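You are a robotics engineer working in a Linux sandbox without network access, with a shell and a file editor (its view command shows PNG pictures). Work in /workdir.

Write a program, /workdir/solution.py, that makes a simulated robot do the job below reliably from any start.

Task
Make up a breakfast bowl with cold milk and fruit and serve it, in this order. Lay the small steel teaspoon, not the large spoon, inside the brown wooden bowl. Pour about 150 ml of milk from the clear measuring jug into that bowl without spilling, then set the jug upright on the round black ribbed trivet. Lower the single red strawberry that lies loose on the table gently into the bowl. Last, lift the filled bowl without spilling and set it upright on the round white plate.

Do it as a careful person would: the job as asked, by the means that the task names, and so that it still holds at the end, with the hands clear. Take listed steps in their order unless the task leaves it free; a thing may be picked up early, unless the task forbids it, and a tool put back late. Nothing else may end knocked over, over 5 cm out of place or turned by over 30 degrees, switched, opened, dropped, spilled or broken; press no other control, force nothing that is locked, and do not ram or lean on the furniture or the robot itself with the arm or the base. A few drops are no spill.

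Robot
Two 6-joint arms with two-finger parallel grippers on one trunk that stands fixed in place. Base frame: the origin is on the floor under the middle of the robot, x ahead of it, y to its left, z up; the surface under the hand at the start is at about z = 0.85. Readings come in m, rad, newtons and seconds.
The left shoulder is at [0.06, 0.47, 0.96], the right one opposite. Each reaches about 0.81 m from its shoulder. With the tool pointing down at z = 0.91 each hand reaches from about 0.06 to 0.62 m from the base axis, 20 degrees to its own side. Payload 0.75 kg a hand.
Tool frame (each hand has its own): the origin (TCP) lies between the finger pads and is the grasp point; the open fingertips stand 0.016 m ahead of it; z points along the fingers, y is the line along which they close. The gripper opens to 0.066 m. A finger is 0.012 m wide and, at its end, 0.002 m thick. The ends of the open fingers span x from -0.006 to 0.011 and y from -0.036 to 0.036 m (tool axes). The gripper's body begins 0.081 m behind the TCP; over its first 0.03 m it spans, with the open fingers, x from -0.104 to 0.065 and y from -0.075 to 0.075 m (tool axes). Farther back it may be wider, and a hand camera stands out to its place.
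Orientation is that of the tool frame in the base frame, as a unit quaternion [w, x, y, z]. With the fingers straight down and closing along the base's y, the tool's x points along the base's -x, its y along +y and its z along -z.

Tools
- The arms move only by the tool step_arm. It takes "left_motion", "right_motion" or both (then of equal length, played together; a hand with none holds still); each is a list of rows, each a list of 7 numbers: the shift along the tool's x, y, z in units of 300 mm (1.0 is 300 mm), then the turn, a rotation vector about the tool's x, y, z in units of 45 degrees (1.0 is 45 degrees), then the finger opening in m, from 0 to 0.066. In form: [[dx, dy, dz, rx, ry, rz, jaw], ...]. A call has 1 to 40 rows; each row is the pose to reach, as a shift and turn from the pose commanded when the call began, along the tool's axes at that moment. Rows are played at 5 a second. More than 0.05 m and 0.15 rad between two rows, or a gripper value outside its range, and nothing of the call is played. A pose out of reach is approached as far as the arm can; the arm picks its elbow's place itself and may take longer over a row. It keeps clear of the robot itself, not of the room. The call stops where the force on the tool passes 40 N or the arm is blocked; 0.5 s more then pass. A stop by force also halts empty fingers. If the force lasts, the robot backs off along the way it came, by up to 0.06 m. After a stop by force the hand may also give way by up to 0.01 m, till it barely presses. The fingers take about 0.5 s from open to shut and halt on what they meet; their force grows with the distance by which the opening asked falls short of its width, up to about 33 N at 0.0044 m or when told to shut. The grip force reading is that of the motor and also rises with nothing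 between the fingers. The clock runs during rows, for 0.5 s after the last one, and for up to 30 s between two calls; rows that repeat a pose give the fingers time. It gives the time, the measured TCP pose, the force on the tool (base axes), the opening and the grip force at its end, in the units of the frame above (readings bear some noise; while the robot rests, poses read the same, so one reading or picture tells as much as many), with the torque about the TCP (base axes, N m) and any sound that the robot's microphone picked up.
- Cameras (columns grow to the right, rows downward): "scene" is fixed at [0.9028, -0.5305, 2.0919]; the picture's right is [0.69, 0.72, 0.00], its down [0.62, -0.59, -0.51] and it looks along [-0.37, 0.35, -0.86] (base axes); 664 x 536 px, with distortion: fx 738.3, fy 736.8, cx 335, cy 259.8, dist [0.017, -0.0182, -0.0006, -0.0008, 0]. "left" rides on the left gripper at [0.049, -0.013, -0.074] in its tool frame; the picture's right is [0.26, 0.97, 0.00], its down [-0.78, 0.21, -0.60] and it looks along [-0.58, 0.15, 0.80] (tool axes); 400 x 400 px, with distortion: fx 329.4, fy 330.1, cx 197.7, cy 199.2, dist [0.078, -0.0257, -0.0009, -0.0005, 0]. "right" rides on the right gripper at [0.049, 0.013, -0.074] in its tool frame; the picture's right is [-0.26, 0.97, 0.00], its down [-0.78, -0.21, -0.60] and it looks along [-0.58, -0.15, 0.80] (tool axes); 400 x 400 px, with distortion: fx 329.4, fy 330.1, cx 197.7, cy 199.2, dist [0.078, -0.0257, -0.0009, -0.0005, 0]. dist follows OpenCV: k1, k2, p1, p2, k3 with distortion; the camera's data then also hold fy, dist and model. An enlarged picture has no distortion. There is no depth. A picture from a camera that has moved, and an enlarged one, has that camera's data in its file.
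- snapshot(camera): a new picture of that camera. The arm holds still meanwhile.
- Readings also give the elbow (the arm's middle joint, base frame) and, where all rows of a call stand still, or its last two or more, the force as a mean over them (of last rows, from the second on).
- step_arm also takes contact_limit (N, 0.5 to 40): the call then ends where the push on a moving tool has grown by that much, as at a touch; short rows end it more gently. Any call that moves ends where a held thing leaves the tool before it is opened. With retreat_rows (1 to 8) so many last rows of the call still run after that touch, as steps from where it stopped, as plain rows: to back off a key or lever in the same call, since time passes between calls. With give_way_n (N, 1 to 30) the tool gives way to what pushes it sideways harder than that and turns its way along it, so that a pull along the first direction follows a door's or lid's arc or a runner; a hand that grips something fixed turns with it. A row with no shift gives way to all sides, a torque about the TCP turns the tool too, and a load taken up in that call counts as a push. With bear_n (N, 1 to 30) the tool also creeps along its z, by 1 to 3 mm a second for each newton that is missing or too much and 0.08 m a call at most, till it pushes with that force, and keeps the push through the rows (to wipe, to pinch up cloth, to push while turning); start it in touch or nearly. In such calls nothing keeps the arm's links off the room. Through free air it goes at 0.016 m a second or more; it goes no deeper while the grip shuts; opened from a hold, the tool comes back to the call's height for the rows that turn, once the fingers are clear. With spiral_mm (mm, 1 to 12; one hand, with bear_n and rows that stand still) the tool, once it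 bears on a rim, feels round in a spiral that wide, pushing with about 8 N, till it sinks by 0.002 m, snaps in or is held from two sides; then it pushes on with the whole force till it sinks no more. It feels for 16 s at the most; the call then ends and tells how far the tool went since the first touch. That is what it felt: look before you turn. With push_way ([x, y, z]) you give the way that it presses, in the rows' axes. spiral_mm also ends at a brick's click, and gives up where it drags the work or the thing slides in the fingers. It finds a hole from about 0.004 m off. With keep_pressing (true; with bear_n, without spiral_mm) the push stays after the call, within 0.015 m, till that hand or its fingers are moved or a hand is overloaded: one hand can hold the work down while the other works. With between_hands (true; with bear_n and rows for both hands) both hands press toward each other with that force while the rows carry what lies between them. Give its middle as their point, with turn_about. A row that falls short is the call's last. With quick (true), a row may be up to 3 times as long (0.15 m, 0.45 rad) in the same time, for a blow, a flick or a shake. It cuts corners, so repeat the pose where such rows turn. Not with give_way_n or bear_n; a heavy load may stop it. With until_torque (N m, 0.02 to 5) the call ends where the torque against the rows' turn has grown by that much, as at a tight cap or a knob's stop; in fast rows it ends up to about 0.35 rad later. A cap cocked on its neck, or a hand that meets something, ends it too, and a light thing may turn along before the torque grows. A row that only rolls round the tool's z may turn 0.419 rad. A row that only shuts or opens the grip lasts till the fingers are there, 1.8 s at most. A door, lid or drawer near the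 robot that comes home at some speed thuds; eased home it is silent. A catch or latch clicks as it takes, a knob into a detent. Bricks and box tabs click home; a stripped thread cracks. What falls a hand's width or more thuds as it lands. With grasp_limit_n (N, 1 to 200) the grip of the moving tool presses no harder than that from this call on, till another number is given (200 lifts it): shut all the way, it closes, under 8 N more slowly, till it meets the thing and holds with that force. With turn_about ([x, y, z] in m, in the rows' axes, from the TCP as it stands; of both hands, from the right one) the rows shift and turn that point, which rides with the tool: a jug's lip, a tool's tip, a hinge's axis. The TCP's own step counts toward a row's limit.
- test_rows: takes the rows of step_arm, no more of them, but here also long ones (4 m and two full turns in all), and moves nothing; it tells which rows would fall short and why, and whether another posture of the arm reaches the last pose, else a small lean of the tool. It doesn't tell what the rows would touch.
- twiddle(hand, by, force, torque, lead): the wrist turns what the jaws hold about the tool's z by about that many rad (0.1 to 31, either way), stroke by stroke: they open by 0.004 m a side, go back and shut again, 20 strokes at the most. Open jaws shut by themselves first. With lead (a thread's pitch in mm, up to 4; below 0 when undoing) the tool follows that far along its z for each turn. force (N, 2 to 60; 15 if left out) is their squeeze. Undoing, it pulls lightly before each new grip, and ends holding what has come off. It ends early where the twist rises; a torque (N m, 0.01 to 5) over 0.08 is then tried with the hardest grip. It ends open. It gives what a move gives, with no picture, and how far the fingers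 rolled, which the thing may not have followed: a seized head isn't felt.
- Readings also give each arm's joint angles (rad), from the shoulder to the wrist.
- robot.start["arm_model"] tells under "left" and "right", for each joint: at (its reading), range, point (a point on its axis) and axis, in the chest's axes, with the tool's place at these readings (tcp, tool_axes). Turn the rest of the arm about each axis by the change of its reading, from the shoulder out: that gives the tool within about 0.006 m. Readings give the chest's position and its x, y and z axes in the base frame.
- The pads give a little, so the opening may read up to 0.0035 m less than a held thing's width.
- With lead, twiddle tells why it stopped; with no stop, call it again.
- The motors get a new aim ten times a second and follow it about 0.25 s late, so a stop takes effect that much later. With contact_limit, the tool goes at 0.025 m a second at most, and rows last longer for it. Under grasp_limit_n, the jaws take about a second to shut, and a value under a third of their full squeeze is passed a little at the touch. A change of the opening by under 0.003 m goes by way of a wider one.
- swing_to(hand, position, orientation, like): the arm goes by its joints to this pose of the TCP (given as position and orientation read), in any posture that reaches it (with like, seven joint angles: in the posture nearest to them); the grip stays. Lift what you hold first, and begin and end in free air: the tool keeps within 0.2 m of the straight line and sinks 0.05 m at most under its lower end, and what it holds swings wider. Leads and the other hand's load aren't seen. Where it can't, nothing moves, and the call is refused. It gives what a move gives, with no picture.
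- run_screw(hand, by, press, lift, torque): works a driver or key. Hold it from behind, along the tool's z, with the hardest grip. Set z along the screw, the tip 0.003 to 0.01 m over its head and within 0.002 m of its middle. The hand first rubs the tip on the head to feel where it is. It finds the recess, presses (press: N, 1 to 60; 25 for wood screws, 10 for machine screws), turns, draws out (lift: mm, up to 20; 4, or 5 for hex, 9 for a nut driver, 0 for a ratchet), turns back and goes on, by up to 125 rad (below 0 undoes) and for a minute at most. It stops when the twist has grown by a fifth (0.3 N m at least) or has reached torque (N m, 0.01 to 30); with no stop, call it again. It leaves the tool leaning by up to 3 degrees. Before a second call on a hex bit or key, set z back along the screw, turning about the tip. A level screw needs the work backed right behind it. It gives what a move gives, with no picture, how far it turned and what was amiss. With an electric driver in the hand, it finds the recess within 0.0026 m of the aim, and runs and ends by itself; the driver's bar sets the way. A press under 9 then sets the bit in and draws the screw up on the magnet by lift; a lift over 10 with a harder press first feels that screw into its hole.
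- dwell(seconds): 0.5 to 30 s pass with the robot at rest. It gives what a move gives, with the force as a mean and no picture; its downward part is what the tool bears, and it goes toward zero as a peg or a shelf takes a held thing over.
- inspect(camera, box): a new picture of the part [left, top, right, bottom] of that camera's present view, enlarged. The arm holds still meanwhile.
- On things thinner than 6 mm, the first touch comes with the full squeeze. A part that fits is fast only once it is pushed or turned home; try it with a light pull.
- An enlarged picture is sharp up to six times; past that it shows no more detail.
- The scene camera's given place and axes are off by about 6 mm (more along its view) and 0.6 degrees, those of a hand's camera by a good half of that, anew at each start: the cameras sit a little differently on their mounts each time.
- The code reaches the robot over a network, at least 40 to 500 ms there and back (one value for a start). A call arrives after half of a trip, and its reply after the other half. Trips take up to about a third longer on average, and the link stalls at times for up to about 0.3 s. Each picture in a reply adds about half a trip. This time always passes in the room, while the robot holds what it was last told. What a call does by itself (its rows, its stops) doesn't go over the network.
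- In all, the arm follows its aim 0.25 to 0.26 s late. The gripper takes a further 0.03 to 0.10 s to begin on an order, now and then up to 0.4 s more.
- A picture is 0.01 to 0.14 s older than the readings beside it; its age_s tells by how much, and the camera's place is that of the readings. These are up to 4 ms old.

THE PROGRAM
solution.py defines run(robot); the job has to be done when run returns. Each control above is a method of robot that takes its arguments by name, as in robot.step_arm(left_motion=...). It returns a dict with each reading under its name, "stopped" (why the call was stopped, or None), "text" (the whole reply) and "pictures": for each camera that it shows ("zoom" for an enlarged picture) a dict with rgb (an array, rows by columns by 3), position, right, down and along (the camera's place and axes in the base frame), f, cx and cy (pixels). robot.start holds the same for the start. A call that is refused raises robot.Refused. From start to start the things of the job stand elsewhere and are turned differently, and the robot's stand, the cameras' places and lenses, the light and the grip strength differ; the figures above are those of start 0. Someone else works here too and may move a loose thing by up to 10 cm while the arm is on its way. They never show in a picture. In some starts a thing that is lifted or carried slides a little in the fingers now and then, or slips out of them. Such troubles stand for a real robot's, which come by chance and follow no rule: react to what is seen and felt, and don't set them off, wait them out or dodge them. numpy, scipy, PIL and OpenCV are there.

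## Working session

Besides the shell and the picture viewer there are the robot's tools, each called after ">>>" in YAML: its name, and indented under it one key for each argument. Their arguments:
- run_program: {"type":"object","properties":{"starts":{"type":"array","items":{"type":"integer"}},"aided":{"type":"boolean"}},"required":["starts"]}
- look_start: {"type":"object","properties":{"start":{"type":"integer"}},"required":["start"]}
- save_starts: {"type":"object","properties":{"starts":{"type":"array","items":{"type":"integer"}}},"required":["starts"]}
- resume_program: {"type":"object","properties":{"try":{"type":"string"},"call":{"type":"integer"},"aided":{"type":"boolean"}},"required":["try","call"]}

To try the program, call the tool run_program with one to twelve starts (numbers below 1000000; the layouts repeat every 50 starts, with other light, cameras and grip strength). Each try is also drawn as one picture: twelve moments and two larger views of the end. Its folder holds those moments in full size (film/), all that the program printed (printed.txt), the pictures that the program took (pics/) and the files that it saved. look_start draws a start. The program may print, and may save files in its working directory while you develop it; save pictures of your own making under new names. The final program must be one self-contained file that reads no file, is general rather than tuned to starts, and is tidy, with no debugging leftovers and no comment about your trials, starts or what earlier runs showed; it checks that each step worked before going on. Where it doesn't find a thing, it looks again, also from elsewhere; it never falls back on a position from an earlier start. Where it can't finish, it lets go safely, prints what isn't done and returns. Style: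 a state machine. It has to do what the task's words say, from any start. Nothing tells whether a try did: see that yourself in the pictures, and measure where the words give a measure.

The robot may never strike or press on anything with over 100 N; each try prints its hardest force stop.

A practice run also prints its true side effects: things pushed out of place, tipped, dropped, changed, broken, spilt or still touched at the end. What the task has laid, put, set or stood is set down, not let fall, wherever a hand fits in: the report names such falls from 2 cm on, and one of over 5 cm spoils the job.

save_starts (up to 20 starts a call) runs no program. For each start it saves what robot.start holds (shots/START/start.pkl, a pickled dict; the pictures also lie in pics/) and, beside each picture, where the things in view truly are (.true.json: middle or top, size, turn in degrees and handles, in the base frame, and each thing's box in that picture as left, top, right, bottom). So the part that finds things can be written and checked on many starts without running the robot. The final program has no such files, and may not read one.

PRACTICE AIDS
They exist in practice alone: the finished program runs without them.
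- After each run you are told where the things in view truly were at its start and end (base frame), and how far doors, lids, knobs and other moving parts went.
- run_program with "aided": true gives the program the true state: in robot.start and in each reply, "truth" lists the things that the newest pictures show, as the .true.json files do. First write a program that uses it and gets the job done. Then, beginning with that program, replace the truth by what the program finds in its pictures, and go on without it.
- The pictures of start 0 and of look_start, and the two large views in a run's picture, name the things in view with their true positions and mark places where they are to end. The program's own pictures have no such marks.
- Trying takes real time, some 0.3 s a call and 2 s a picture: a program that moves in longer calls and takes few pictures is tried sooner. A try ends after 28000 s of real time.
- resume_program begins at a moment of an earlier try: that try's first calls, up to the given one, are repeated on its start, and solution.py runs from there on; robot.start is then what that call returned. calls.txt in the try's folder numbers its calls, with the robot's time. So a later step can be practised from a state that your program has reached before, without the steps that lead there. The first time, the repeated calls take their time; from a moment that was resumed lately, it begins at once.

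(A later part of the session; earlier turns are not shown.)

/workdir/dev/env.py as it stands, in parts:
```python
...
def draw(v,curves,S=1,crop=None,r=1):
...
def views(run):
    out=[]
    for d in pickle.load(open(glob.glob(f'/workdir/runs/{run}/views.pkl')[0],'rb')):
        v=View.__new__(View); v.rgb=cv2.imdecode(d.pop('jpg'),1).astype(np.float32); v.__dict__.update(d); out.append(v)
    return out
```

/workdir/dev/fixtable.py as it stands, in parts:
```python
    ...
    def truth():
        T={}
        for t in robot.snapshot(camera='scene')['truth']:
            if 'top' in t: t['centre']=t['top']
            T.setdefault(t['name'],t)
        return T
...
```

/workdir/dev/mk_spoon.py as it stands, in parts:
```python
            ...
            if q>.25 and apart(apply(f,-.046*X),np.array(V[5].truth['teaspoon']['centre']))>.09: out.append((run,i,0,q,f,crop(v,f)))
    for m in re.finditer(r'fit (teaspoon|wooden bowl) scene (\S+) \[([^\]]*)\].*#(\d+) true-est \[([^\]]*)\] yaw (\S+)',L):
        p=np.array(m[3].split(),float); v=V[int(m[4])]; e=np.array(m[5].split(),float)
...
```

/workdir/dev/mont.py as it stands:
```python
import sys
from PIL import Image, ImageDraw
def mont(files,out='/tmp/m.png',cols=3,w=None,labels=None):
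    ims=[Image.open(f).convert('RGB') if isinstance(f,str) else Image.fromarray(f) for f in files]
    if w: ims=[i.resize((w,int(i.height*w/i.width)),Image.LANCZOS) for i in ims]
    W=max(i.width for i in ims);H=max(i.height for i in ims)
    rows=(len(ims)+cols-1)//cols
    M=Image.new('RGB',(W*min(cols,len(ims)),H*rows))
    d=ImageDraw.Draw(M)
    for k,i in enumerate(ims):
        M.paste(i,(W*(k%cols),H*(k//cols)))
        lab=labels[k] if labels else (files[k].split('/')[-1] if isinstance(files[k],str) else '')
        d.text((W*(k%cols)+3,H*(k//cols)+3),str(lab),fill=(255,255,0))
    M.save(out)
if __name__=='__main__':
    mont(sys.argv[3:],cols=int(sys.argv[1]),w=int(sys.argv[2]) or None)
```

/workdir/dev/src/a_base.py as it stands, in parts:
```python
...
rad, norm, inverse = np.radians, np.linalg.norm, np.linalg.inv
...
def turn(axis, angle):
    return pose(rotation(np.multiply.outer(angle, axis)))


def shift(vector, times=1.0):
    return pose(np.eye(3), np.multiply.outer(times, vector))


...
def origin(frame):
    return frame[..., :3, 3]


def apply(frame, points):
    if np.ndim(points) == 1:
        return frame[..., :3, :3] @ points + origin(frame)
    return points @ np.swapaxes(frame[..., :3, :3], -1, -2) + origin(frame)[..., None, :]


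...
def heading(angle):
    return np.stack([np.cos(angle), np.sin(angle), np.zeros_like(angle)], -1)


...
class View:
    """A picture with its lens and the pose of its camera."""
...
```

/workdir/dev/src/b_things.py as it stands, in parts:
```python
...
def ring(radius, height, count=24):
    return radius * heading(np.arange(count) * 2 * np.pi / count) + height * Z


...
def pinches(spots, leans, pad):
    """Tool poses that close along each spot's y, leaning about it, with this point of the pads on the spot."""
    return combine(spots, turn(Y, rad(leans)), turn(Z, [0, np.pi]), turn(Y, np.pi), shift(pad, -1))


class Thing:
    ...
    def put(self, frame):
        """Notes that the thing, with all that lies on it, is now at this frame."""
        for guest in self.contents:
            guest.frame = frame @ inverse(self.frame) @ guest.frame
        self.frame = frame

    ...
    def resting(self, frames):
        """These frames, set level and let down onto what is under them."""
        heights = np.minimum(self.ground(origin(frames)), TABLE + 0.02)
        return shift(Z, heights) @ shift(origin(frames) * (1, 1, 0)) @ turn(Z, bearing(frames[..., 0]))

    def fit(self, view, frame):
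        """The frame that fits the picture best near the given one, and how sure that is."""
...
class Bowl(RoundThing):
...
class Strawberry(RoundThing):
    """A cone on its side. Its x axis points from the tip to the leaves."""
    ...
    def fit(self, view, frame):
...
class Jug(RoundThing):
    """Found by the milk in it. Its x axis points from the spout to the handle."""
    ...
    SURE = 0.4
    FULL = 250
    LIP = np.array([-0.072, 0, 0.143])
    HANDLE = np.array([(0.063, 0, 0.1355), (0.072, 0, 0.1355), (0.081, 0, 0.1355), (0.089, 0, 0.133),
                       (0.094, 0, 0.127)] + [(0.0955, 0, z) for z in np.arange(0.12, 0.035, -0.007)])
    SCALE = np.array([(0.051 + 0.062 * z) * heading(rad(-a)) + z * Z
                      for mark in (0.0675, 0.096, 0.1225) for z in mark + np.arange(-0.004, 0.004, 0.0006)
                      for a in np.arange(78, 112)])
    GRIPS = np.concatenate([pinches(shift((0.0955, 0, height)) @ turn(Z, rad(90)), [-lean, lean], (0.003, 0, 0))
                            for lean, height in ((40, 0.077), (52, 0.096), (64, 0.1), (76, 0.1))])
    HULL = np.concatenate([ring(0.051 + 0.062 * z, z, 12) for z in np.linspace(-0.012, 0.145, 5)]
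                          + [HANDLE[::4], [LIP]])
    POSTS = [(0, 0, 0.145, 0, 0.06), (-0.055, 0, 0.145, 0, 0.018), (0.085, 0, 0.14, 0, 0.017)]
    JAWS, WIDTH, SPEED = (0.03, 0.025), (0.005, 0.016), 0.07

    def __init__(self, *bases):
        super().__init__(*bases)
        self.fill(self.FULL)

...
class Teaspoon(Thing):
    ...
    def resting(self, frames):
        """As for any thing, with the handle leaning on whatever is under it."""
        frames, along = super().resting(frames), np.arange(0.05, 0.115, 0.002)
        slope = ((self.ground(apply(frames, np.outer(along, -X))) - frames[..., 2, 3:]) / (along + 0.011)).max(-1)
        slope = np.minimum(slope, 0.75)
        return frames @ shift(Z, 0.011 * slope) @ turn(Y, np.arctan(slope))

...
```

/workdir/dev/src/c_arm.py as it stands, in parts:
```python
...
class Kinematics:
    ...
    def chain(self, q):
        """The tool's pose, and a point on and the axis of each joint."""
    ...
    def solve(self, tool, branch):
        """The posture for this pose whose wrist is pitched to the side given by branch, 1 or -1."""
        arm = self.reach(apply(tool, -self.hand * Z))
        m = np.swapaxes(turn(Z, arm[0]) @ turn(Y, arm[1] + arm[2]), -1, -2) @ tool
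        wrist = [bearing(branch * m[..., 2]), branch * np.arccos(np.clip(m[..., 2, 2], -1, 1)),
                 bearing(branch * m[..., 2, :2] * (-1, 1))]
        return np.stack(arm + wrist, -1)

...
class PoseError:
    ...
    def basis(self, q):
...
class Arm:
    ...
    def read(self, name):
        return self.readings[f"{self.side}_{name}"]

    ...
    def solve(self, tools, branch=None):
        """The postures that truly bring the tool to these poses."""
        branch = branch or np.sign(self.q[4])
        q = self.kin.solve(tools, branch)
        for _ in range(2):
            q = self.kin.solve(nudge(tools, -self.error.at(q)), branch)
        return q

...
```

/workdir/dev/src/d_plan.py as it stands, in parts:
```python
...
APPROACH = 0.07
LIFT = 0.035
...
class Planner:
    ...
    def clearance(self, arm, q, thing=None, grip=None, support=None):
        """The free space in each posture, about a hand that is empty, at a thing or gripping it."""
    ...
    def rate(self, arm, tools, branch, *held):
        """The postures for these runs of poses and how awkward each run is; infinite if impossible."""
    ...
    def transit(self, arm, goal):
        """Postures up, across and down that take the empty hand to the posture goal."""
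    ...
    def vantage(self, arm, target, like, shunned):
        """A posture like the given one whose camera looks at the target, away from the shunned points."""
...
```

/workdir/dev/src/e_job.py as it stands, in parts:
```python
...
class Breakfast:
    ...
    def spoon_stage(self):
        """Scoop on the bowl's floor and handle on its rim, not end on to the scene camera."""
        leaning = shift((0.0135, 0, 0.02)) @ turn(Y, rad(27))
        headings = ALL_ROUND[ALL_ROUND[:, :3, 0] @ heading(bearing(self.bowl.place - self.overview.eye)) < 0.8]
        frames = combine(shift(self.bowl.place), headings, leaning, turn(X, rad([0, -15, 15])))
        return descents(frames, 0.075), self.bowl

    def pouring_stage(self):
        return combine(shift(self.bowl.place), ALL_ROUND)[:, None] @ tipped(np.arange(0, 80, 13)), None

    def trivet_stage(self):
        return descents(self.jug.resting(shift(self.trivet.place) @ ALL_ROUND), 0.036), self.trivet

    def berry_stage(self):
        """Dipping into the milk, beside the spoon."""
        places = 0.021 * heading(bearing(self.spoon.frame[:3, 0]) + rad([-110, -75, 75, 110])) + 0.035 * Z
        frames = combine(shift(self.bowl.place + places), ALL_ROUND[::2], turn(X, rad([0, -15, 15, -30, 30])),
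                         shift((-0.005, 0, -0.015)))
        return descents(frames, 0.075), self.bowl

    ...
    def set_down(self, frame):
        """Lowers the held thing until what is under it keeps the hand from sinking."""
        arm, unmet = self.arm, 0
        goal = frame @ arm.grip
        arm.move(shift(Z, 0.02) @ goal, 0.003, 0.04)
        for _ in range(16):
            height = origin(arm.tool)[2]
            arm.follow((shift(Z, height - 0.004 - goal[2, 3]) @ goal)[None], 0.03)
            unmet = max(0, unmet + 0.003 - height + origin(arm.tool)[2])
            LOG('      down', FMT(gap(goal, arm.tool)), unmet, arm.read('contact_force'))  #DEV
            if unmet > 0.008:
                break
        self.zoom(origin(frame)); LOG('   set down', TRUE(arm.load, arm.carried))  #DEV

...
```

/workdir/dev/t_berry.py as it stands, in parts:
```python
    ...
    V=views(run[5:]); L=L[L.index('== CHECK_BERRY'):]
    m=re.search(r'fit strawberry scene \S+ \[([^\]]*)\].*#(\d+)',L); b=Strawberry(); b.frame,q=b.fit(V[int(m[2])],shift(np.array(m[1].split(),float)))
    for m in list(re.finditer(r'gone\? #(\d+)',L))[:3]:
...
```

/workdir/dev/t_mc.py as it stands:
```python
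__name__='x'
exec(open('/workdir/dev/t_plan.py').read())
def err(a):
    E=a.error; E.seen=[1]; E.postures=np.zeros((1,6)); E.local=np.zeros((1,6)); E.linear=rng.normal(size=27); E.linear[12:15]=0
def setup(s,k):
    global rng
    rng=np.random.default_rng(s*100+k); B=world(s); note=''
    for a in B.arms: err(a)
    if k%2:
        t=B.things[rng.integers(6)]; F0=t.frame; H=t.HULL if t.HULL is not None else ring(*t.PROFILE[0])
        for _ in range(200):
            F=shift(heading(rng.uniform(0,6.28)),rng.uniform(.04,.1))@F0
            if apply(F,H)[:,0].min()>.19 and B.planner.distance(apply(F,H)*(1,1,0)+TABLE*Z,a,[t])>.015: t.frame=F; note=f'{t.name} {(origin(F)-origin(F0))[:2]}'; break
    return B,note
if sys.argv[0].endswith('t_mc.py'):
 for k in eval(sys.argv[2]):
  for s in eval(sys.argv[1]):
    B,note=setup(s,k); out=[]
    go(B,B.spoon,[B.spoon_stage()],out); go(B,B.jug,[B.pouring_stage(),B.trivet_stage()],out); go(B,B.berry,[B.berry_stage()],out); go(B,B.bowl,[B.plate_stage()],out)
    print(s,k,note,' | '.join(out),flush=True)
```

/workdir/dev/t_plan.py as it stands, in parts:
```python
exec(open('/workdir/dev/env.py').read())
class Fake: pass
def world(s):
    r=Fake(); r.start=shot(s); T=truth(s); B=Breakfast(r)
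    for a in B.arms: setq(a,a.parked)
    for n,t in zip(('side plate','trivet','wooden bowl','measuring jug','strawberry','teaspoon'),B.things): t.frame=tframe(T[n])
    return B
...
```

```bash
cd /workdir; for f in runs/013_*/log.txt; do echo -n "${f:14:3} "; sed -n '/== CHECK_JUG/,/== CHECK_BERRY/p' $f | grep -E "plan|lifted|at grasp|settled|set down" | sed -e 's/cam up \(.....\).*/\1/; s/true-est//; s/ #[0-9]*//' | tr -s ' ' | tr '\n' ';'; echo; done; grep STOP runs/013_start138/log.txt; grep -n "stopped" runs/013_start138/calls.txt | cut -c1-300; sed -n 60,85p runs/013_start138/calls.txt | cut -c1-160
```

```text
108  plan 3.2684 left lean 76.0 -0.97; at grasp [0.1 -0.5 -0.3 | -0.1 0.2 0.2]; lifted [6 8 -7] yaw 1 tilt 5/0.5 0.0084; settled 152.7094; set down [4 9 3] yaw 1 tilt 1/0.3;
109  plan 1.2396 left lean 40.0 -0.64; at grasp [3.6 -1.1 7.5 | -1.0 -0.3 0.9]; lifted [13 -8 -6] yaw -0 tilt 5/0.2 0.0096; settled 154.8204; set down [18 0 -0] yaw 0 tilt 0/0.5;
112  plan 0.8032 left lean 64.0 -0.89; at grasp [-0.0 0.4 1.2 | -0.1 -0.1 0.1]; lifted [-3 -8 -6] yaw -1 tilt 6/0.6 0.0091; settled 156.94; set down [2 -7 3] yaw -1 tilt 1/0.7;
114  plan 2.0579 left lean 76.0 -0.97; at grasp [0.5 -0.6 1.1 | -0.2 -0.4 0.4]; lifted [16 -1 -9] yaw 3 tilt 7/0.2 0.0089; settled 140.2755; set down [18 6 1] yaw 3 tilt 1/0.5;
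116  plan 1.2397 left lean 76.0 -0.97; at grasp [-0.8 -0.3 0.6 | 0.0 0.0 -0.1]; lifted [13 -12 -6] yaw 2 tilt 5/0.5 0.0084; settled 148.5182; set down [-0 -11 1] yaw 0 tilt 0/0.8;
118  plan 0.8268 left lean 40.0 -0.64; at grasp [2.4 -0.2 5.4 | -0.2 -0.1 1.1]; lifted [-9 -14 -4] yaw -0 tilt 2/0.7 0.0095; settled 146.4402; set down [-2 -7 0] yaw -1 tilt 0/0.7;
119 
127  plan 1.1745 left lean 40.0 -0.64; at grasp [2.6 0.5 3.7 | -0.5 -0.8 0.7]; lifted [3 6 -5] yaw 3 tilt 3/1.2 0.0094; settled 152.7094; set down [2 5 -7] yaw 2 tilt 4/0.3;
130  plan 3.5843 left lean 40.0 -0.64; at grasp [1.5 -1.4 4.0 | -0.7 -0.3 0.3]; lifted [2 -9 -12] yaw 1 tilt 9/1.0 0.0099; settled 156.94; set down [5 -11 -0] yaw 0 tilt 1/0.5;
133  plan 0.9696 left lean 40.0 -0.64; plan 0.8792 left lean 40.0 -0.64; at grasp [2.3 -0.1 5.2 | -1.1 -0.5 1.3]; lifted [-6 -4 -5] yaw 6 tilt 3/0.0 0.0095; settled 156.94; set down [-9 2 2] yaw 4 tilt 0/0.6;
138  plan 0.557 left lean 40.0 -0.64; at grasp [1.0 0.5 1.2 | -0.2 -0.1 0.4]; lifted [20 26 -4] yaw 3 tilt 4/0.7 0.0092; settled 159.0716; set down [23 33 -5] yaw 3 tilt 0/0.9;
144  plan 4.7883 left lean 76.0 -0.97; at grasp [0.1 -0.4 -0.2 | -0.3 -0.1 0.0]; lifted [-16 3 -4] yaw 1 tilt 3/0.6 0.0086; settled 150.6081; set down [-31 2 2] yaw -5 tilt 0/0.6;
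STOP stopped in row 19 (left hand): the force on the tool passed its limit at 41 N (the readings are from after the stop); the commanded pose is now the measured one [] [3.0, 2.4, -0.4]
60 93.9 s step_arm
61 94.1 s snapshot
62 96.9 s step_arm
63 98.7 s step_arm
64 99.0 s snapshot
65 99.9 s inspect
66 101.8 s step_arm
67 102.1 s snapshot
68 102.9 s inspect
69 105.1 s step_arm
70 106.5 s step_arm
71 107.9 s step_arm
72 109.3 s step_arm
73 109.5 s snapshot
74 110.4 s inspect
75 113.6 s step_arm
76 115.8 s step_arm
77 117.7 s step_arm
78 118.0 s inspect
79 118.4 s snapshot
80 122.1 s step_arm
81 122.4 s inspect
82 122.8 s snapshot
83 123.5 s inspect
84 128.7 s step_arm
85 129.0 s snapshot
```

```bash
cd /workdir; sed -n 54,62p runs/013_start138/calls.txt; sed -n '/== STAND_JUG/,/== CHECK_BERRY/p' runs/013_start127/log.txt | grep -v present | cut -c1-150; grep "fit .* scene" runs/013_start138/log.txt | head -7 | cut -c1-100; cat > /tmp/t.py <<'E'
__name__='x'
exec(open('/workdir/dev/t_plan.py').read())
B=world(38); a=B.arms[0]; P=B.planner
q=np.array([-0.657,-0.746,2.592,0.455,0.666,-0.759]); v=P.vantage(a,B.jug.place,q,None); way=np.concatenate(P.transit(a,v))
for w in way[::5]: t,j,_=a.kin.chain(w); print(w,origin(t),j[2],j[3],P.clearance(a,w).round(3))
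E
python3 /tmp/t.py
```

```text
54 85.4 s inspect
55 86.0 s inspect
56 86.7 s snapshot
57 87.2 s inspect
58 87.8 s snapshot
59 88.2 s inspect
60 93.9 s step_arm
61 94.1 s snapshot
62 96.9 s step_arm
== STAND_JUG 204.5 cpu 34.7727 wall 1112.3425
   carry 0.1017 height 0.0617
      step left [0.668 0.292 0.986] [1.9 2.1 1.9 | -0.1 -0.1 0.3] [-8.6, 3.6, -0.6]
   brought #84 true-est [3 4 -6] yaw 2 tilt 4/0.1 0.0094
   left look 165 err [6.3 -8.8 -3.8 | 4.3 1.1 -0.0] new [-0.2 -0.1 1.9 | 0.1 -0.1 0.1] sd [1.5 1.6 1.5 | 0.2 0.3 0.2]
   gone? #86 true-est [-5 4 0] yaw -24 tilt 0/0.0 True None
      step left [0.668 0.292 0.97 ] [3.2 -0.7 3.7 | 0.0 -0.6 0.0] [0.1, 1.3, 3.5]
      step left [0.668 0.292 0.97 ] [0.1 0.2 -3.2 | 0.2 0.2 0.2] [12.9, -4.1, 0.8]
      step left [0.668 0.292 0.97 ] [-0.3 0.2 -3.6 | 0.1 0.4 0.2] [10.6, -4.2, -1.3]
      step left [0.668 0.292 0.97 ] [0.2 -0.1 -4.0 | 0.1 0.1 0.0] [18.6, -5.8, -0.6]
      step left [0.668 0.292 0.97 ] [-0.7 0.5 -5.1 | -0.3 0.5 0.2] [4.6, -2.1, -8.2]
      step left [0.668 0.292 0.97 ] [-1.0 0.0 -4.1 | 0.6 0.4 -0.2] [6.3, -2.4, -8.1]
      step left [0.668 0.292 0.97 ] [0.4 0.0 -2.4 | -0.4 0.2 -0.1] [-1.3, -1.2, -11.3]
      step left [0.668 0.292 0.964] [1.6 -0.6 2.6 | -0.4 -0.7 0.0] [20.8, -6.4, -1.7]
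      down [1.6 -0.6 16.2 | -0.4 -0.7 0.0] 0.0016 [20.8, -6.4, -1.7]
      step left [0.668 0.292 0.962] [0.2 -0.2 2.9 | 0.0 -0.4 -0.0] [10.6, -2.4, -1.6]
      down [0.2 -0.2 15.2 | 0.0 -0.4 -0.0] 0.0036 [10.6, -2.4, -1.6]
      step left [0.668 0.292 0.961] [-0.0 -0.7 3.7 | 0.0 -0.4 -0.0] [6.7, -2.4, 0.8]
      down [-0.0 -0.7 14.9 | 0.0 -0.4 -0.0] 0.0063 [6.7, -2.4, 0.8]
      step left [0.668 0.292 0.961] [-0.4 -0.6 3.4 | -0.2 -0.3 0.2] [5.4, -3.6, 1.1]
      down [-0.4 -0.6 14.3 | -0.2 -0.3 0.2] 0.0087 [5.4, -3.6, 1.1]
   set down #87 true-est [2 5 -7] yaw 2 tilt 4/0.3
      step left [0.654 0.291 0.98 ] [2.0 -1.0 1.5 | -0.2 -0.2 0.1] [22.5, -7.6, -2.3]
   opened [-11.1 -1.0 16.6 | -0.2 -0.2 0.1] #88 true-est [3 6 -15] yaw -4 tilt 0/0.3
== CHECK_JUG 227.5 cpu 35.8998 wall 1176.2115
      step left [0.61  0.29  1.034] [-1.7 -0.2 1.9 | 0.1 -0.4 0.2] [20.6, -7.4, 0.7]
   fit jug scene 0.8157 [0.669 0.199 0.868] [4.9 3.7 0.0 | 0.0 0.0 -4.7] #89 true-est [-3 3 -1] yaw 1 tilt 0/0.0
== CHECK_BERRY 236.1 cpu 36.264 wall 1194.0269
   fit plate scene 0.8679 [ 0.379 -0.234  0.85 ] [-0.7 1.7 0.0 | 0.0 0.0 0.0] #6 true-est [14 20 0] 
   fit trivet scene 0.4606 [0.543 0.234 0.85 ] [1.1 -3.6 0.0 | 0.0 0.0 0.0] #7
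   fit wooden bowl scene 0.6982 [0.391 0.007 0.85 ] [-1.0 -3.3 0.0 | 0.0 0.0 0.0] #8 true-est [12 24
   fit jug scene 0.617 [0.308 0.242 0.85 ] [-0.3 -2.3 0.0 | 0.0 0.0 76.5] #9 true-est [11 27 -0] yaw
   fit strawberry scene 0.3394 [ 0.231 -0.21   0.85 ] [1.2 1.6 0.0 | 0.0 0.0 -7.5] #10 true-est [13 
   fit teaspoon scene 0.5074 [ 0.233 -0.017  0.85 ] [2.6 10.0 0.0 | 0.0 0.0 90.0] #11 true-est [13 1
   fit wooden bowl scene 0.6976 [0.391 0.007 0.85 ] [0.0 0.0 0.0 | 0.0 0.0 0.0] #24 true-est [12 24 
[ 0.7 -0.3  1.6  0.   1.7  0. ] [0.278 0.654 1.147] [0.036 0.449 1.264] [0.257 0.636 1.344] 0.06
[ 0.7 -0.3  1.6  0.   1.7  0. ] [0.278 0.654 1.147] [0.036 0.449 1.264] [0.257 0.636 1.344] 0.06
[ 0.627 -0.294  1.603 -0.004  1.702 -0.038] [0.292 0.637 1.144] [0.036 0.452 1.264] [0.271 0.622 1.342] 0.06
[ 0.443 -0.279  1.61  -0.013  1.709 -0.133] [0.32  0.59  1.137] [0.037 0.459 1.265] [0.3   0.584 1.336] 0.059
[ 0.26  -0.265  1.617 -0.022  1.715 -0.227] [0.338 0.54  1.131] [0.04  0.464 1.265] [0.323 0.54  1.33 ] 0.059
[ 0.077 -0.25   1.624 -0.031  1.721 -0.322] [0.347 0.486 1.124] [0.044 0.469 1.265] [0.337 0.491 1.324] 0.059
[-0.106 -0.235  1.632 -0.04   1.727 -0.417] [0.345 0.432 1.118] [0.048 0.471 1.265] [0.342 0.44  1.318] 0.059
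[-0.289 -0.221  1.639 -0.049  1.734 -0.512] [0.332 0.379 1.112] [0.053 0.472 1.266] [0.337 0.387 1.311] 0.057
[-0.473 -0.206  1.646 -0.058  1.74  -0.606] [0.31  0.329 1.106] [0.057 0.471 1.266] [0.322 0.336 1.305] 0.056
[-0.656 -0.191  1.653 -0.067  1.746 -0.701] [0.279 0.285 1.099] [0.061 0.469 1.266] [0.298 0.287 1.298] 0.055
[-0.729 -0.185  1.656 -0.071  1.749 -0.739] [0.264 0.269 1.097] [0.063 0.468 1.266] [0.285 0.269 1.296] 0.054
[-0.729 -0.185  1.656 -0.071  1.749 -0.739] [0.264 0.269 1.097] [0.063 0.468 1.266] [0.285 0.269 1.296] 0.054
```

View /workdir/runs/013_start138/film.png

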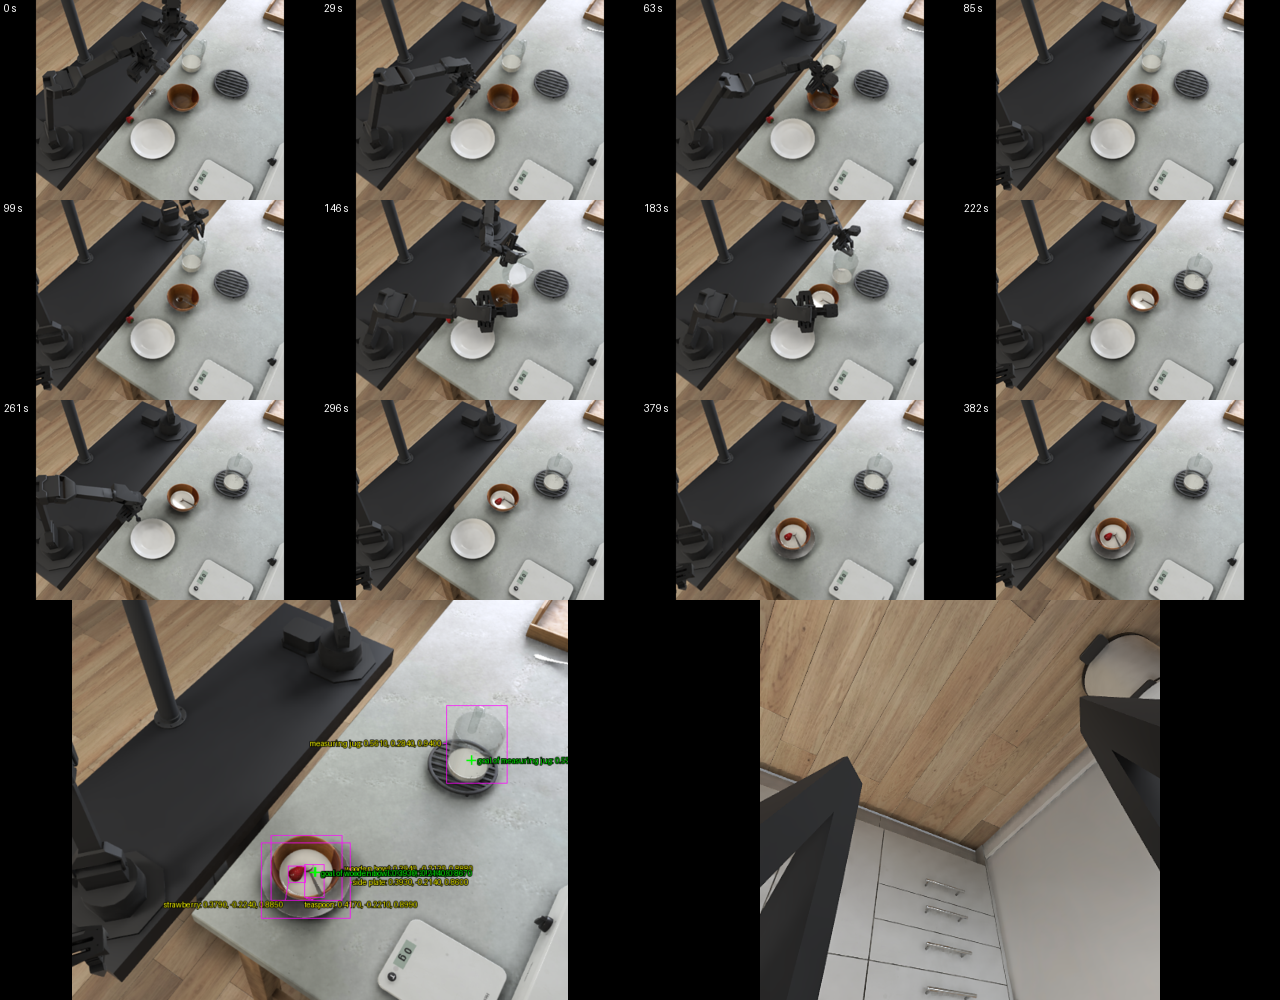

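```bash
cd /workdir; python3 - <<'E'
p='dev/src/b_things.py'; s=open(p).read()
old=s[s.index("    GRIPS = np.concatenate([pinches(shift((0.0955"):s.index("    HULL = np.concatenate([ring(0.051 + 0.062 * z")]
s=s.replace(old,'''    GRIPS = np.concatenate([pinches(shift((0.0955, 0, height)) @ turn(Z, rad(90)), [-lean, lean], (0.003, 0, short))
                            for lean, height, short in ((42, 0.087, 0.006), (52, 0.098, 0), (64, 0.1, 0), (76, 0.1, 0))])
''')
open(p,'w').write(s)
p='dev/src/e_job.py'; s=open(p).read()
s=s.replace("if unmet > 0.008:","if unmet > 0.008 + 0.6 * max(height - goal[2, 3], 0):")
open(p,'w').write(s)
p='dev/t_mc.py'; s=open(p).read()
s=s.replace("E.linear=rng.normal(size=27); E.linear[12:15]=0","E.linear=rng.normal(size=27); q=np.array([-1.0*np.sign(a.kin.shoulder[1]),.3,1.3,0,1.6,0]); b=E.basis(q)[:3]; E.linear-=b.T@np.linalg.solve(b@b.T,b@E.linear-rng.normal(size=3)*(.009,.009,.004))")
open(p,'w').write(s)
E
cat > /tmp/t.py <<'E'
exec(open('/workdir/dev/t_mc.py').read())
def why(B,thing,stages):
    P=B.planner; g=thing.GRIPS; F=thing.frame; T=np.stack([F@g@shift(Z,-APPROACH),F@g,shift(Z,LIFT)@F@g],1)
    for a in B.arms:
        for b in (1,-1):
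            rows=[np.isfinite(P.rate(a,T,b,thing)[1])*1]+[[np.isfinite(P.rate(a,st@x,b,thing,x,su)[1]).sum() for x in g] for st,su in stages]
            print('  ',a.side,b,[''.join(str(min(x,9)) for x in r) for r in rows])
B=world(19); B.bowl.frame=shift((.594,-.067,.85)); B.spoon.frame=B.spoon.resting(B.bowl.frame); why(B,B.jug,[B.pouring_stage(),B.trivet_stage()])
print(np.array([(np.degrees(np.arccos(-g[2,2])),g[1,2],g[2,0]) for g in Jug.GRIPS]).T.round(1))
B,n=setup(19,3); print(n,[(t.name,t.place) for t in B.things]); why(B,B.spoon,[B.spoon_stage()])
B,n=setup(43,1); print(n,[(t.name,t.place) for t in B.things]); why(B,B.spoon,[B.spoon_stage()]); why(B,B.berry,[B.berry_stage()])
B,n=setup(41,1); print(n,[(t.name,t.place) for t in B.things]); B.jug.put(B.jug.resting(B.trivet.frame)); why(B,B.berry,[B.berry_stage()])
A=np.array([[truth(s)[n]['centre'][:2] for n in ('side plate','trivet','wooden bowl','measuring jug','strawberry','teaspoon')] for s in range(50)]); print(np.percentile(A,[0,10,50,90,100],axis=0).reshape(5,-1))
E
python3 /tmp/t.py; for f in runs/01[23]_*/log.txt; do python3 - $f <<'E'
import sys,re,numpy as np
st='';P={}
for l in open(sys.argv[1]):
    if l.startswith('=='): st=l.split()[1]
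    if 'width' in l: held={'TAKE_SPOON':['teaspoon'],'TAKE_JUG':['jug'],'TAKE_BERRY':['strawberry'],'TAKE_BOWL':['wooden bowl']}[st]; P.pop(held[0],0)
    m=re.search(r'fit (.*) scene (\S+) \[([^\]]*)\]',l)
    if m and float(m[2])>(.28 if m[1]=='strawberry' else .44):
        p=np.array(m[3].split(),float)[:2]
        if m[1] in P and np.linalg.norm(p-P[m[1]])>.008: print(sys.argv[1][5:17],st,m[1],P[m[1]],(p-P[m[1]]).round(3))
        P[m[1]]=p
E
done | grep -v "012_start1[34][04]"
```

```text
   left 1 ['0011001100110011', '0000000000001111', '9978999889889999']
   left -1 ['0011001100110011', '0000000000001111', '8877889878889999']
   right 1 ['0000000000000000', '2002311332123432', '0000000000000000']
   right -1 ['0000000000000000', '0000011022115324', '0000000000000000']
[[42.  42.  42.  42.  52.  52.  52.  52.  64.  64.  64.  64.  76.  76.  76.  76. ]
 [ 0.7  0.7 -0.7 -0.7  0.8  0.8 -0.8 -0.8  0.9  0.9 -0.9 -0.9  1.   1.  -1.  -1. ]
 [-0.7  0.7  0.7 -0.7 -0.8  0.8  0.8 -0.8 -0.9  0.9  0.9 -0.9 -1.   1.   1.  -1. ]]
trivet [-0.032 -0.035] [('plate', array([ 0.507, -0.288,  0.85 ])), ('trivet', array([0.596, 0.161, 0.85 ])), ('wooden bowl', array([ 0.51 , -0.081,  0.85 ])), ('jug', array([0.368, 0.269, 0.85 ])), ('strawberry', array([ 0.324, -0.287,  0.85 ])), ('teaspoon', array([ 0.379, -0.059,  0.85 ]))]
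   left 1 ['10111111000000', '00000000000000']
   left -1 ['10111100000000', '00000000000000']
   right 1 ['00000011111111', '99998699993000']
   right -1 ['00000000111111', '99876499993000']
plate [ 0.034 -0.023] [('plate', array([ 0.56 , -0.339,  0.85 ])), ('trivet', array([0.613, 0.245, 0.85 ])), ('wooden bowl', array([ 0.541, -0.08 ,  0.85 ])), ('jug', array([0.392, 0.084, 0.85 ])), ('strawberry', array([ 0.31 , -0.287,  0.85 ])), ('teaspoon', array([ 0.299, -0.127,  0.85 ]))]
   left 1 ['00000000000011', '00000000000000']
   left -1 ['00000000000011', '00000000000000']
   right 1 ['11111111111111', '99898599995000']
   right -1 ['11111100111111', '99465588995000']
   left 1 ['0000000000', '2100000002']
   left -1 ['0000000000', '2100000002']
   right 1 ['1111111111', '9999999999']
   right -1 ['1111001111', '9999999999']
wooden bowl [ 0.061 -0.06 ] [('plate', array([ 0.546, -0.215,  0.85 ])), ('trivet', array([0.616, 0.264, 0.85 ])), ('wooden bowl', array([ 0.632, -0.023,  0.85 ])), ('jug', array([0.351, 0.199, 0.85 ])), ('strawberry', array([ 0.335, -0.164,  0.85 ])), ('teaspoon', array([ 0.29, -0.  ,  0.85]))]
   left 1 ['0000000000', '0000000000']
   left -1 ['0000000000', '0000000000']
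   right 1 ['0001010101', '0000000000']
   right -1 ['0000000000', '0000000000']
[[ 0.39  -0.364  0.535  0.131  0.377 -0.135  0.29   0.081  0.242 -0.319  0.246 -0.168]
 [ 0.409 -0.325  0.556  0.182  0.405 -0.08   0.304  0.17   0.254 -0.287  0.26  -0.099]
 [ 0.471 -0.277  0.617  0.247  0.45  -0.017  0.338  0.24   0.294 -0.209  0.281 -0.018]
 [ 0.526 -0.214  0.686  0.302  0.543  0.032  0.397  0.301  0.336 -0.141  0.336  0.036]
 [ 0.555 -0.149  0.731  0.346  0.588  0.068  0.438  0.362  0.38  -0.061  0.377  0.102]]
012_start111 CHECK_SPOON teaspoon [ 0.328 -0.062] [ 0.011 -0.051]
012_start117 CHECK_SPOON teaspoon [0.215 0.071] [0.016 0.168]
012_start117 CHECK_SPOON teaspoon [0.231 0.239] [ 0.124 -0.265]
012_start127 LAY_SPOON wooden bowl [ 0.458 -0.033] [0.056 0.014]
012_start141 CHECK_BERRY wooden bowl [0.562 0.044] [-0.034 -0.018]
013_start108 CHECK_SPOON teaspoon [ 0.285 -0.055] [0.009 0.095]
013_start109 CHECK_BERRY wooden bowl [ 0.512 -0.016] [-0.011 -0.003]
013_start114 CHECK_BERRY wooden bowl [ 0.514 -0.019] [ 0.005 -0.009]
013_start118 CHECK_SPOON teaspoon [0.324 0.063] [ 0.028 -0.047]
013_start119 LAY_SPOON wooden bowl [ 0.509 -0.093] [0.083 0.014]
013_start127 CHECK_SPOON teaspoon [0.252 0.042] [0.047 0.056]
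013_start133 CHECK_JUG jug [0.339 0.349] [ 0.007 -0.006]
```

```bash
cd /workdir; for r in 012_start141 013_start109 013_start114; do echo $r; sed -n '/== POUR/,/== STAND_JUG/p' runs/$r/log.txt | grep -E "brought|pour |settled|milk " | awk '/milk/{if(n++%2==0)printf "%s %s; ",$3,$4; next}{print}' | cut -c1-130; sed -n '/== STAND_JUG/,/== CHECK_BERRY/p' runs/$r/log.txt | grep "wooden"; done; sed -n '/== CHECK_BERRY/,/== LOWER_BERRY/p' runs/013_start116/log.txt | grep -E "strawb|gone|=="
```

```text
012_start141
   brought #36 true-est [16 -5 -8] yaw 1 tilt 4/1.5 0.009
[0.0 0.3; [0.0 0.3;    pour 52.5 ml 0 t 162.6 #43 true-est [15 -1 -3] yaw 2 tilt 58/52.7
[0.0 0.3;    pour 55.0 ml 0 t 166.3 #45 true-est [15 -1 -2] yaw 2 tilt 60/55.5
[0.0 0.3;    pour 57.5 ml 9.9893 t 170.3 #47 true-est [15 -1 -1] yaw 2 tilt 63/57.8
[0.0 0.3;    pour 59.5338 ml 27.5787 t 174.2 #49 true-est [16 -1 -1] yaw 3 tilt 65/59.9
[0.0 0.3;    pour 61.2564 ml 51.0889 t 177.8 #51 true-est [15 -1 -1] yaw 2 tilt 66/61.2
[0.0 0.3;    pour 62.8343 ml 72.3366 t 181.3 #53 true-est [15 -1 -1] yaw 3 tilt 68/62.9
[0.0 0.3;    pour 64.2815 ml 87.4492 t 184.8 #55 true-est [16 -1 -1] yaw 4 tilt 69/64.6
[0.0 0.3;    pour 65.5325 ml 107.2077 t 188.5 #57 true-est [15 -1 -1] yaw 4 tilt 70/65.6
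[-0.3 0.3;    pour 66.3884 ml 112.8213 t 192.1 #59 true-est [16 -1 -1] yaw 4 tilt 71/66.5
[0.0 0.3;    pour 67.1884 ml 130.2292 t 195.8 #61 true-est [15 -1 -1] yaw 4 tilt 72/67.3
[0.0 0.3;    settled 152.7094
   present wooden bowl 536 share 1.0 score 0.7865 ratio 0.7865
   present wooden bowl 536 share 1.0 score 0.7886 ratio 0.7886
013_start109
   brought #43 true-est [19 -1 -7] yaw -1 tilt 5/0.4 0.0096
[-0.3 -1.0; [0.0 -0.6;    pour 52.5 ml 0 t 162.3 #50 true-est [18 1 -5] yaw -3 tilt 57/52.8
[0.0 -0.3;    pour 55.0 ml 0 t 165.2 #52 true-est [18 1 -4] yaw -2 tilt 59/54.7
[0.0 0.0;    pour 57.5 ml 0 t 167.9 #54 true-est [18 0 -4] yaw -3 tilt 63/58.1
[0.0 0.0;    pour 60.0 ml 27.5787 t 170.8 #56 true-est [19 1 -4] yaw -2 tilt 65/60.4
[0.0 0.0;    pour 61.7226 ml 53.9612 t 173.6 #58 true-est [19 1 -4] yaw -3 tilt 67/62.0
[-0.3 0.0;    pour 63.2828 ml 72.3366 t 176.3 #60 true-est [18 1 -4] yaw -3 tilt 68/63.3
[0.0 0.0;    pour 64.73 ml 90.9474 t 179.2 #62 true-est [18 1 -4] yaw -3 tilt 70/65.3
[0.0 0.0;    pour 65.911 ml 109.0677 t 181.7 #64 true-est [18 1 -3] yaw -4 tilt 70/65.9
[0.0 0.3;    pour 66.7297 ml 120.4459 t 184.5 #66 true-est [18 1 -4] yaw -3 tilt 71/66.7
[0.0 -0.3;    pour 67.5297 ml 130.2292 t 187.2 #68 true-est [18 0 -4] yaw -4 tilt 72/67.5
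[0.3 0.0;    settled 154.8204
   present wooden bowl 536 share 0.6 ratio 3.8635
   present wooden bowl 536 share 1.0 ratio 2.5982
013_start114
   brought #44 true-est [22 9 -10] yaw 3 tilt 8/0.4 0.0089
[0.0 0.0; [0.0 0.0;    pour 52.5 ml 0 t 181.1 #51 true-est [22 11 -4] yaw 7 tilt 59/53.0
[0.0 -0.3;    pour 55.0 ml 0 t 184.5 #53 true-est [22 11 -4] yaw 6 tilt 60/54.9
[-0.3 -0.3;    pour 57.5 ml 0 t 188.0 #55 true-est [23 11 -4] yaw 7 tilt 63/57.4
[0.0 -0.3;    pour 60.0 ml 29.9898 t 191.3 #57 true-est [24 11 -3] yaw 8 tilt 65/59.9
[0.0 -0.3;    pour 61.7078 ml 59.8661 t 194.5 #59 true-est [24 11 -3] yaw 8 tilt 67/61.6
[0.0 -0.3;    pour 63.2317 ml 77.2445 t 197.8 #61 true-est [23 11 -3] yaw 9 tilt 68/62.9
[0.0 -0.3;    pour 64.6486 ml 89.1942 t 201.2 #63 true-est [23 10 -3] yaw 9 tilt 69/64.3
[0.3 0.0;    pour 65.8647 ml 130.2292 t 204.7 #65 true-est [23 10 -3] yaw 9 tilt 71/65.8
[-0.3 0.0;    settled 140.2755
   present wooden bowl 536 share 1.0 ratio 2.6771
   present wooden bowl 536 share 1.0 ratio 2.6768
== CHECK_BERRY 223.4 cpu 26.4662 wall 1105.2142
   fit strawberry scene 0.3467 [ 0.254 -0.202  0.85 ] [-0.1 0.1 0.0 | 0.0 0.0 0.0] #70 true-est [12 -17 0] yaw -2 tilt 21/0.0
== TAKE_BERRY 223.4 cpu 26.8589 wall 1113.6882
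   present strawberry 536 share 1.0 ratio 0.9305
   present strawberry 400 share 1.0 ratio 1.0536
   gone? #73 true-est [12 -17 0] yaw -2 tilt 21/0.0 True True
   present strawberry 536 share 0.9592 ratio 0.913
   present strawberry 400 share 1.0 ratio 1.0126
   gone? #75 true-est [12 -17 0] yaw -2 tilt 21/0.0 True True
   present strawberry 536 share 0.5729 ratio 0.6688
   present strawberry 400 share 1.0 ratio 0.9852
   gone? #77 true-est [12 -17 0] yaw -2 tilt 21/0.0 False True
TROUBLE the strawberry is no longer where it was
== CHECK_BERRY 243.4 cpu 30.689 wall 1165.7903
   fit strawberry scene 0.3484 [ 0.254 -0.202  0.85 ] [0.0 0.1 0.0 | 0.0 0.0 0.0] #80 true-est [12 -17 0] yaw -2 tilt 21/0.0
== TAKE_BERRY 253.7 cpu 31.2413 wall 1188.1067
   present strawberry 536 share 1.0 ratio 0.9031
   present strawberry 400 share 1.0 ratio 1.04
   gone? #83 true-est [12 -17 0] yaw -2 tilt 21/0.0 True True
   present strawberry 536 share 0.9804 ratio 0.8932
   present strawberry 400 share 1.0 ratio 0.9989
   gone? #85 true-est [12 -17 0] yaw -2 tilt 21/0.0 True True
   present strawberry 536 share 0.5804 ratio 0.6838
   present strawberry 400 share 1.0 ratio 0.9442
   gone? #87 true-est [12 -17 0] yaw -2 tilt 21/0.0 False True
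== LOWER_BERRY 288.1 cpu 35.169 wall 1262.5822
== CHECK_BERRY 301.4 cpu 35.9969 wall 1302.6144
   fit strawberry scene 0.3242 [ 0.438 -0.026  0.858] [0.3 -3.4 -0.1 | 0.0 0.0 -7.3] #94 true-est [7 -14 -1] yaw 2 tilt 20/0.0
== CHECK_BOWL 311.9 cpu 36.6149 wall 1327.1192
== TAKE_BOWL 311.9 cpu 36.7168 wall 1332.8206
   gone? #99 true-est [9 -14 1] yaw 86 tilt 0/0.0 True None
   gone? #101 true-est [9 -14 1] yaw 86 tilt 0/0.0 True None
   gone? #103 true-est [9 -14 1] yaw 86 tilt 0/0.0 True None
== SERVE 346.3 cpu 40.2362 wall 1416.4553
   gone? #107 true-est [12 -16 0] yaw -90 tilt 0/0.0 True None
== CHECK_BOWL 372.3 cpu 41.1857 wall 1496.106
```

```bash
cd /workdir; for r in 012_start141 013_start109 013_start114; do echo $r; sed -n '/== TAKE_BERRY/,/== LOWER/p' runs/$r/log.txt | grep plan;  sed -n '/== LOWER_BERRY/,/== CHECK_BOWL/p' runs/$r/log.txt | grep -v "present [pjt]" | cut -c1-150; done
```

```text
012_start141
   plan 4.8444 right lean 35.0 cam up -0.5736 [ 0.876 -0.19   2.352 -0.156  0.384  0.23 ]
== LOWER_BERRY 296.4 cpu 31.0312 wall 1266.644
   present wooden bowl 536 share 1.0 score 0.7905 ratio 0.7905
   carry 3.8744 height 0.0972
   brought #80 true-est [12 -9 2] yaw -6 tilt 17/14.9 0.0313
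   right look 41 err [-18.9 12.7 23.7 | -1.6 3.1 -0.7] new [-7.8 2.1 25.2 | -1.8 3.6 -1.0] sd [4.3 10.2 7.0 | 2.2 1.7 1.7]
   present wooden bowl 536 share 0.9 score 0.7145 ratio 0.7939
   present wooden bowl 400 share 0.4 score 0.0641 ratio 0.1604
   gone? #82 true-est [9 -7 1] yaw 138 tilt 0/0.0 True None
      step right [0.55  0.024 0.896] [3.0 1.5 -4.4 | 0.1 -0.2 -0.1] [12.1, 12.3, 10.0]
      step right [0.55  0.024 0.896] [1.4 -0.3 -6.8 | -0.1 0.0 -0.3] [23.3, 21.5, 6.8]
      step right [0.55  0.024 0.896] [-0.2 -1.4 -7.0 | -0.5 0.5 -0.2] [3.2, 0.9, 1.2]
      step right [0.55  0.024 0.896] [-1.7 -1.5 -5.4 | -0.9 0.8 0.4] [3.4, 1.8, 1.5]
      step right [0.55  0.024 0.896] [-0.4 0.4 -3.8 | -0.1 0.3 0.1] [13.8, 12.1, 0.5]
      step right [0.55  0.024 0.896] [-0.8 0.2 -3.4 | -0.1 0.4 -0.1] [-2.0, -3.2, -5.5]
      step right [0.55  0.024 0.896] [-0.9 -0.2 -6.4 | -0.3 0.3 0.1] [-2.9, -4.0, -5.6]
      step right [0.539 0.016 0.906] [-0.3 -0.8 -6.1 | -0.2 0.1 0.3] [24.1, 22.7, -1.7]
   opened [-9.7 -8.6 9.8 | -0.2 0.1 0.3] #83 true-est [4 -17 -7] yaw 14 tilt 22/14.9
== CHECK_BERRY 322.5 cpu 32.0264 wall 1421.7614
      step right [ 0.507 -0.012  0.955] [-1.7 0.1 -0.3 | -0.1 -0.0 0.3] [18.3, 17.5, -1.1]
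   fit wooden bowl scene 0.7782 [0.528 0.026 0.85 ] [-34.0 -17.6 0.0 | 0.0 0.0 0.0] #84 true-est [9 -7 1] yaw 141 tilt 0/0.0
   fit strawberry scene 0.2461 [0.544 0.009 0.858] [19.7 0.0 0.1 | -0.0 -0.0 -105.1] #85 true-est [8 -0 -1] yaw 121 tilt 21/0.0
== CHECK_BOWL 335.7 cpu 32.8974 wall 1459.4249
013_start109
   plan 2.7934 right lean 0.0 cam up -0.0 [ 0.786  0.017  1.959 -0.175  1.226  2.725]
== LOWER_BERRY 280.2 cpu 32.4425 wall 1327.9916
   present wooden bowl 536 share 1.0 ratio 2.5862
   carry 2.6694 height 0.1005
   brought #87 true-est [9 5 -0] yaw 16 tilt 43/29.4 0.0312
   right look 226 err [-2.7 -15.8 12.8 | 9.4 4.6 -1.1] new [1.7 -0.4 -2.0 | 0.4 0.0 -0.2] sd [1.5 1.7 1.6 | 0.1 0.1 0.1]
   present wooden bowl 536 share 0.925 ratio 2.5335
   present wooden bowl 400 share 0.425 ratio 2.4151
   gone? #89 true-est [2 5 1] yaw -123 tilt 0/0.0 True None
      step right [ 0.491 -0.015  0.895] [1.5 -0.6 -7.0 | -0.4 0.4 0.2] [1.0, 0.0, 5.4]
      step right [ 0.491 -0.015  0.895] [1.3 -1.1 -8.9 | -0.7 0.3 0.0] [11.2, 10.2, 2.2]
      step right [ 0.491 -0.015  0.895] [0.4 -0.8 -9.4 | -0.5 0.3 0.1] [13.6, 14.1, -3.0]
      step right [ 0.491 -0.015  0.895] [-2.1 -1.6 -7.1 | -0.3 0.8 -0.1] [18.7, 19.5, -1.7]
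      step right [ 0.491 -0.015  0.895] [-1.1 -1.8 -3.5 | -0.4 0.2 0.0] [4.4, 4.8, -7.0]
      step right [ 0.491 -0.015  0.895] [-1.2 -0.2 -0.6 | -0.2 0.2 -0.0] [0.2, -1.8, -7.7]
      step right [ 0.485 -0.024  0.912] [-0.4 0.4 -2.6 | 0.0 0.1 0.0] [15.7, 21.0, -2.8]
   opened [-5.3 -8.3 14.8 | 0.0 0.1 0.0] #90 true-est [17 11 -12] yaw -6 tilt 23/29.8
== CHECK_BERRY 304.1 cpu 33.4364 wall 1417.101
      step right [ 0.468 -0.054  0.97 ] [-0.1 -0.9 0.0 | 0.3 0.2 0.1] [14.9, 18.3, 0.2]
   fit wooden bowl scene 0.6831 [ 0.501 -0.019  0.85 ] [-10.3 -3.0 0.0 | 0.0 0.0 0.0] #91 true-est [3 5 1] yaw -120 tilt 0/0.0
   fit strawberry scene 0.2103 [ 0.501 -0.003  0.858] [12.6 4.7 0.0 | -0.0 -0.0 -120.0] #92 true-est [12 4 0] yaw 114 tilt 23/0.0
== CHECK_BOWL 315.1 cpu 34.2632 wall 1439.7924
013_start114
   plan 2.3657 right lean 0.0 cam up -0.0 [ 0.807  0.255  1.616  0.058  1.253 -2.231]
== LOWER_BERRY 304.6 cpu 36.3572 wall 1331.1191
   present wooden bowl 536 share 1.0 ratio 2.6745
   carry 2.517 height 0.1014
      step right [ 0.528 -0.031  0.968] [3.2 -0.1 5.1 | 0.5 -0.2 -0.2] [1.4, -0.6, 2.5]
      step right [ 0.528 -0.031  0.968] [0.3 -0.6 -5.4 | -0.2 0.5 -0.2] [20.6, 17.5, 5.9]
   brought #84 true-est [11 7 0] yaw -11 tilt 23/29.6 0.0312
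   right look 105 err [-11.0 -4.0 -4.4 | -4.1 -3.0 5.7] new [4.1 -0.6 1.6 | -0.0 0.4 0.4] sd [2.3 2.3 2.3 | 0.2 0.2 0.1]
   present wooden bowl 536 share 0.85 ratio 2.6063
   present wooden bowl 400 share 0.4 ratio 1.8135
   gone? #86 true-est [11 5 1] yaw 87 tilt 0/0.0 True None
      step right [ 0.528 -0.031  0.893] [-1.3 2.0 0.8 | 0.4 -0.0 0.4] [8.6, 6.7, 7.1]
      step right [ 0.528 -0.031  0.893] [-0.8 0.9 -0.5 | -0.0 -0.1 0.0] [-11.1, -8.8, 1.7]
      step right [ 0.522 -0.038  0.91 ] [-1.6 1.5 -10.5 | -0.4 0.8 0.0] [21.8, 19.1, -1.8]
   opened [-6.6 -7.1 6.9 | -0.4 0.8 0.0] #87 true-est [7 7 -10] yaw 19 tilt 18/30.0
== CHECK_BERRY 323.5 cpu 37.2674 wall 1416.3647
      step right [ 0.504 -0.066  0.961] [1.2 -2.6 -0.7 | -0.2 0.3 -0.1] [20.5, 17.2, 0.7]
   fit wooden bowl scene 0.7562 [ 0.519 -0.028  0.85 ] [5.3 -9.3 0.0 | 0.0 0.0 0.0] #88 true-est [11 5 1] yaw 76 tilt 0/0.0
   fit strawberry scene 0.3245 [ 0.525 -0.028  0.857] [-11.3 -1.0 -0.3 | 0.0 0.0 15.0] #89 true-est [9 5 -0] yaw 3 tilt 21/0.0
== CHECK_BOWL 336.6 cpu 37.7794 wall 1453.6959
```

```bash
cd /workdir; cat > dev/t_berry2.py <<'E'
exec(open('/workdir/dev/env.py').read())
import re,os
if not os.path.exists('dev/berry2.pkl'):
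  out=[]
  for run in sorted(glob.glob('runs/01[23]_*')):
    L=open(run+'/log.txt').read()
    if '== CHECK_BOWL' not in L: continue
    V=views(run[5:]); L=L[L.index('== CHECK_BERRY'):L.index('== CHECK_BOWL')]
    mb=list(re.finditer(r'fit wooden bowl scene \S+ \[([^\]]*)\].*#(\d+)',L)); ms=list(re.finditer(r'fit strawberry scene \S+ \[([^\]]*)\].*#(\d+)',L))[-1]
    d=lambda v:{k:(x.astype(np.uint8) if k=='rgb' else x) for k,x in v.__dict__.items() if k in('rgb','pose','focal','centre','dist')}; P=lambda m:shift(np.array(m[1].split(),float))
    out.append((run[-3:],P(mb[0]),d(V[int(mb[0][2])]),P(mb[-1]),d(V[int(ms[2])]),P(ms)))
  pickle.dump(out,open('dev/berry2.pkl','wb'))
def V(d):
    v=View.__new__(View); v.__dict__.update(d); v.rgb=v.rgb.astype(np.float32); return v
ims=[];labs=[]
for run,B0,d0,B1,d1,S in pickle.load(open('dev/berry2.pkl','rb')):
    bo=Bowl(); b=Strawberry(bo); bo.frame=B0; bo.level=.0275; q0=max(b.fit(V(d0),shift(heading(a),.02)@B0)[1] for a in (0,1.6,3.1,4.7)); bo.frame=B1; v=V(d1); f,q=b.fit(v,S)
    ims.append(draw(v,[(apply(f,b.SHAPE),(0,0,255))],S=2,crop=50)); labs.append('%s %.2f/%.2f'%(run,q,q0))
mont(ims,cols=7,w=190,labels=labs)
E
python3 dev/t_berry2.py
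```

```text
(no output)
```

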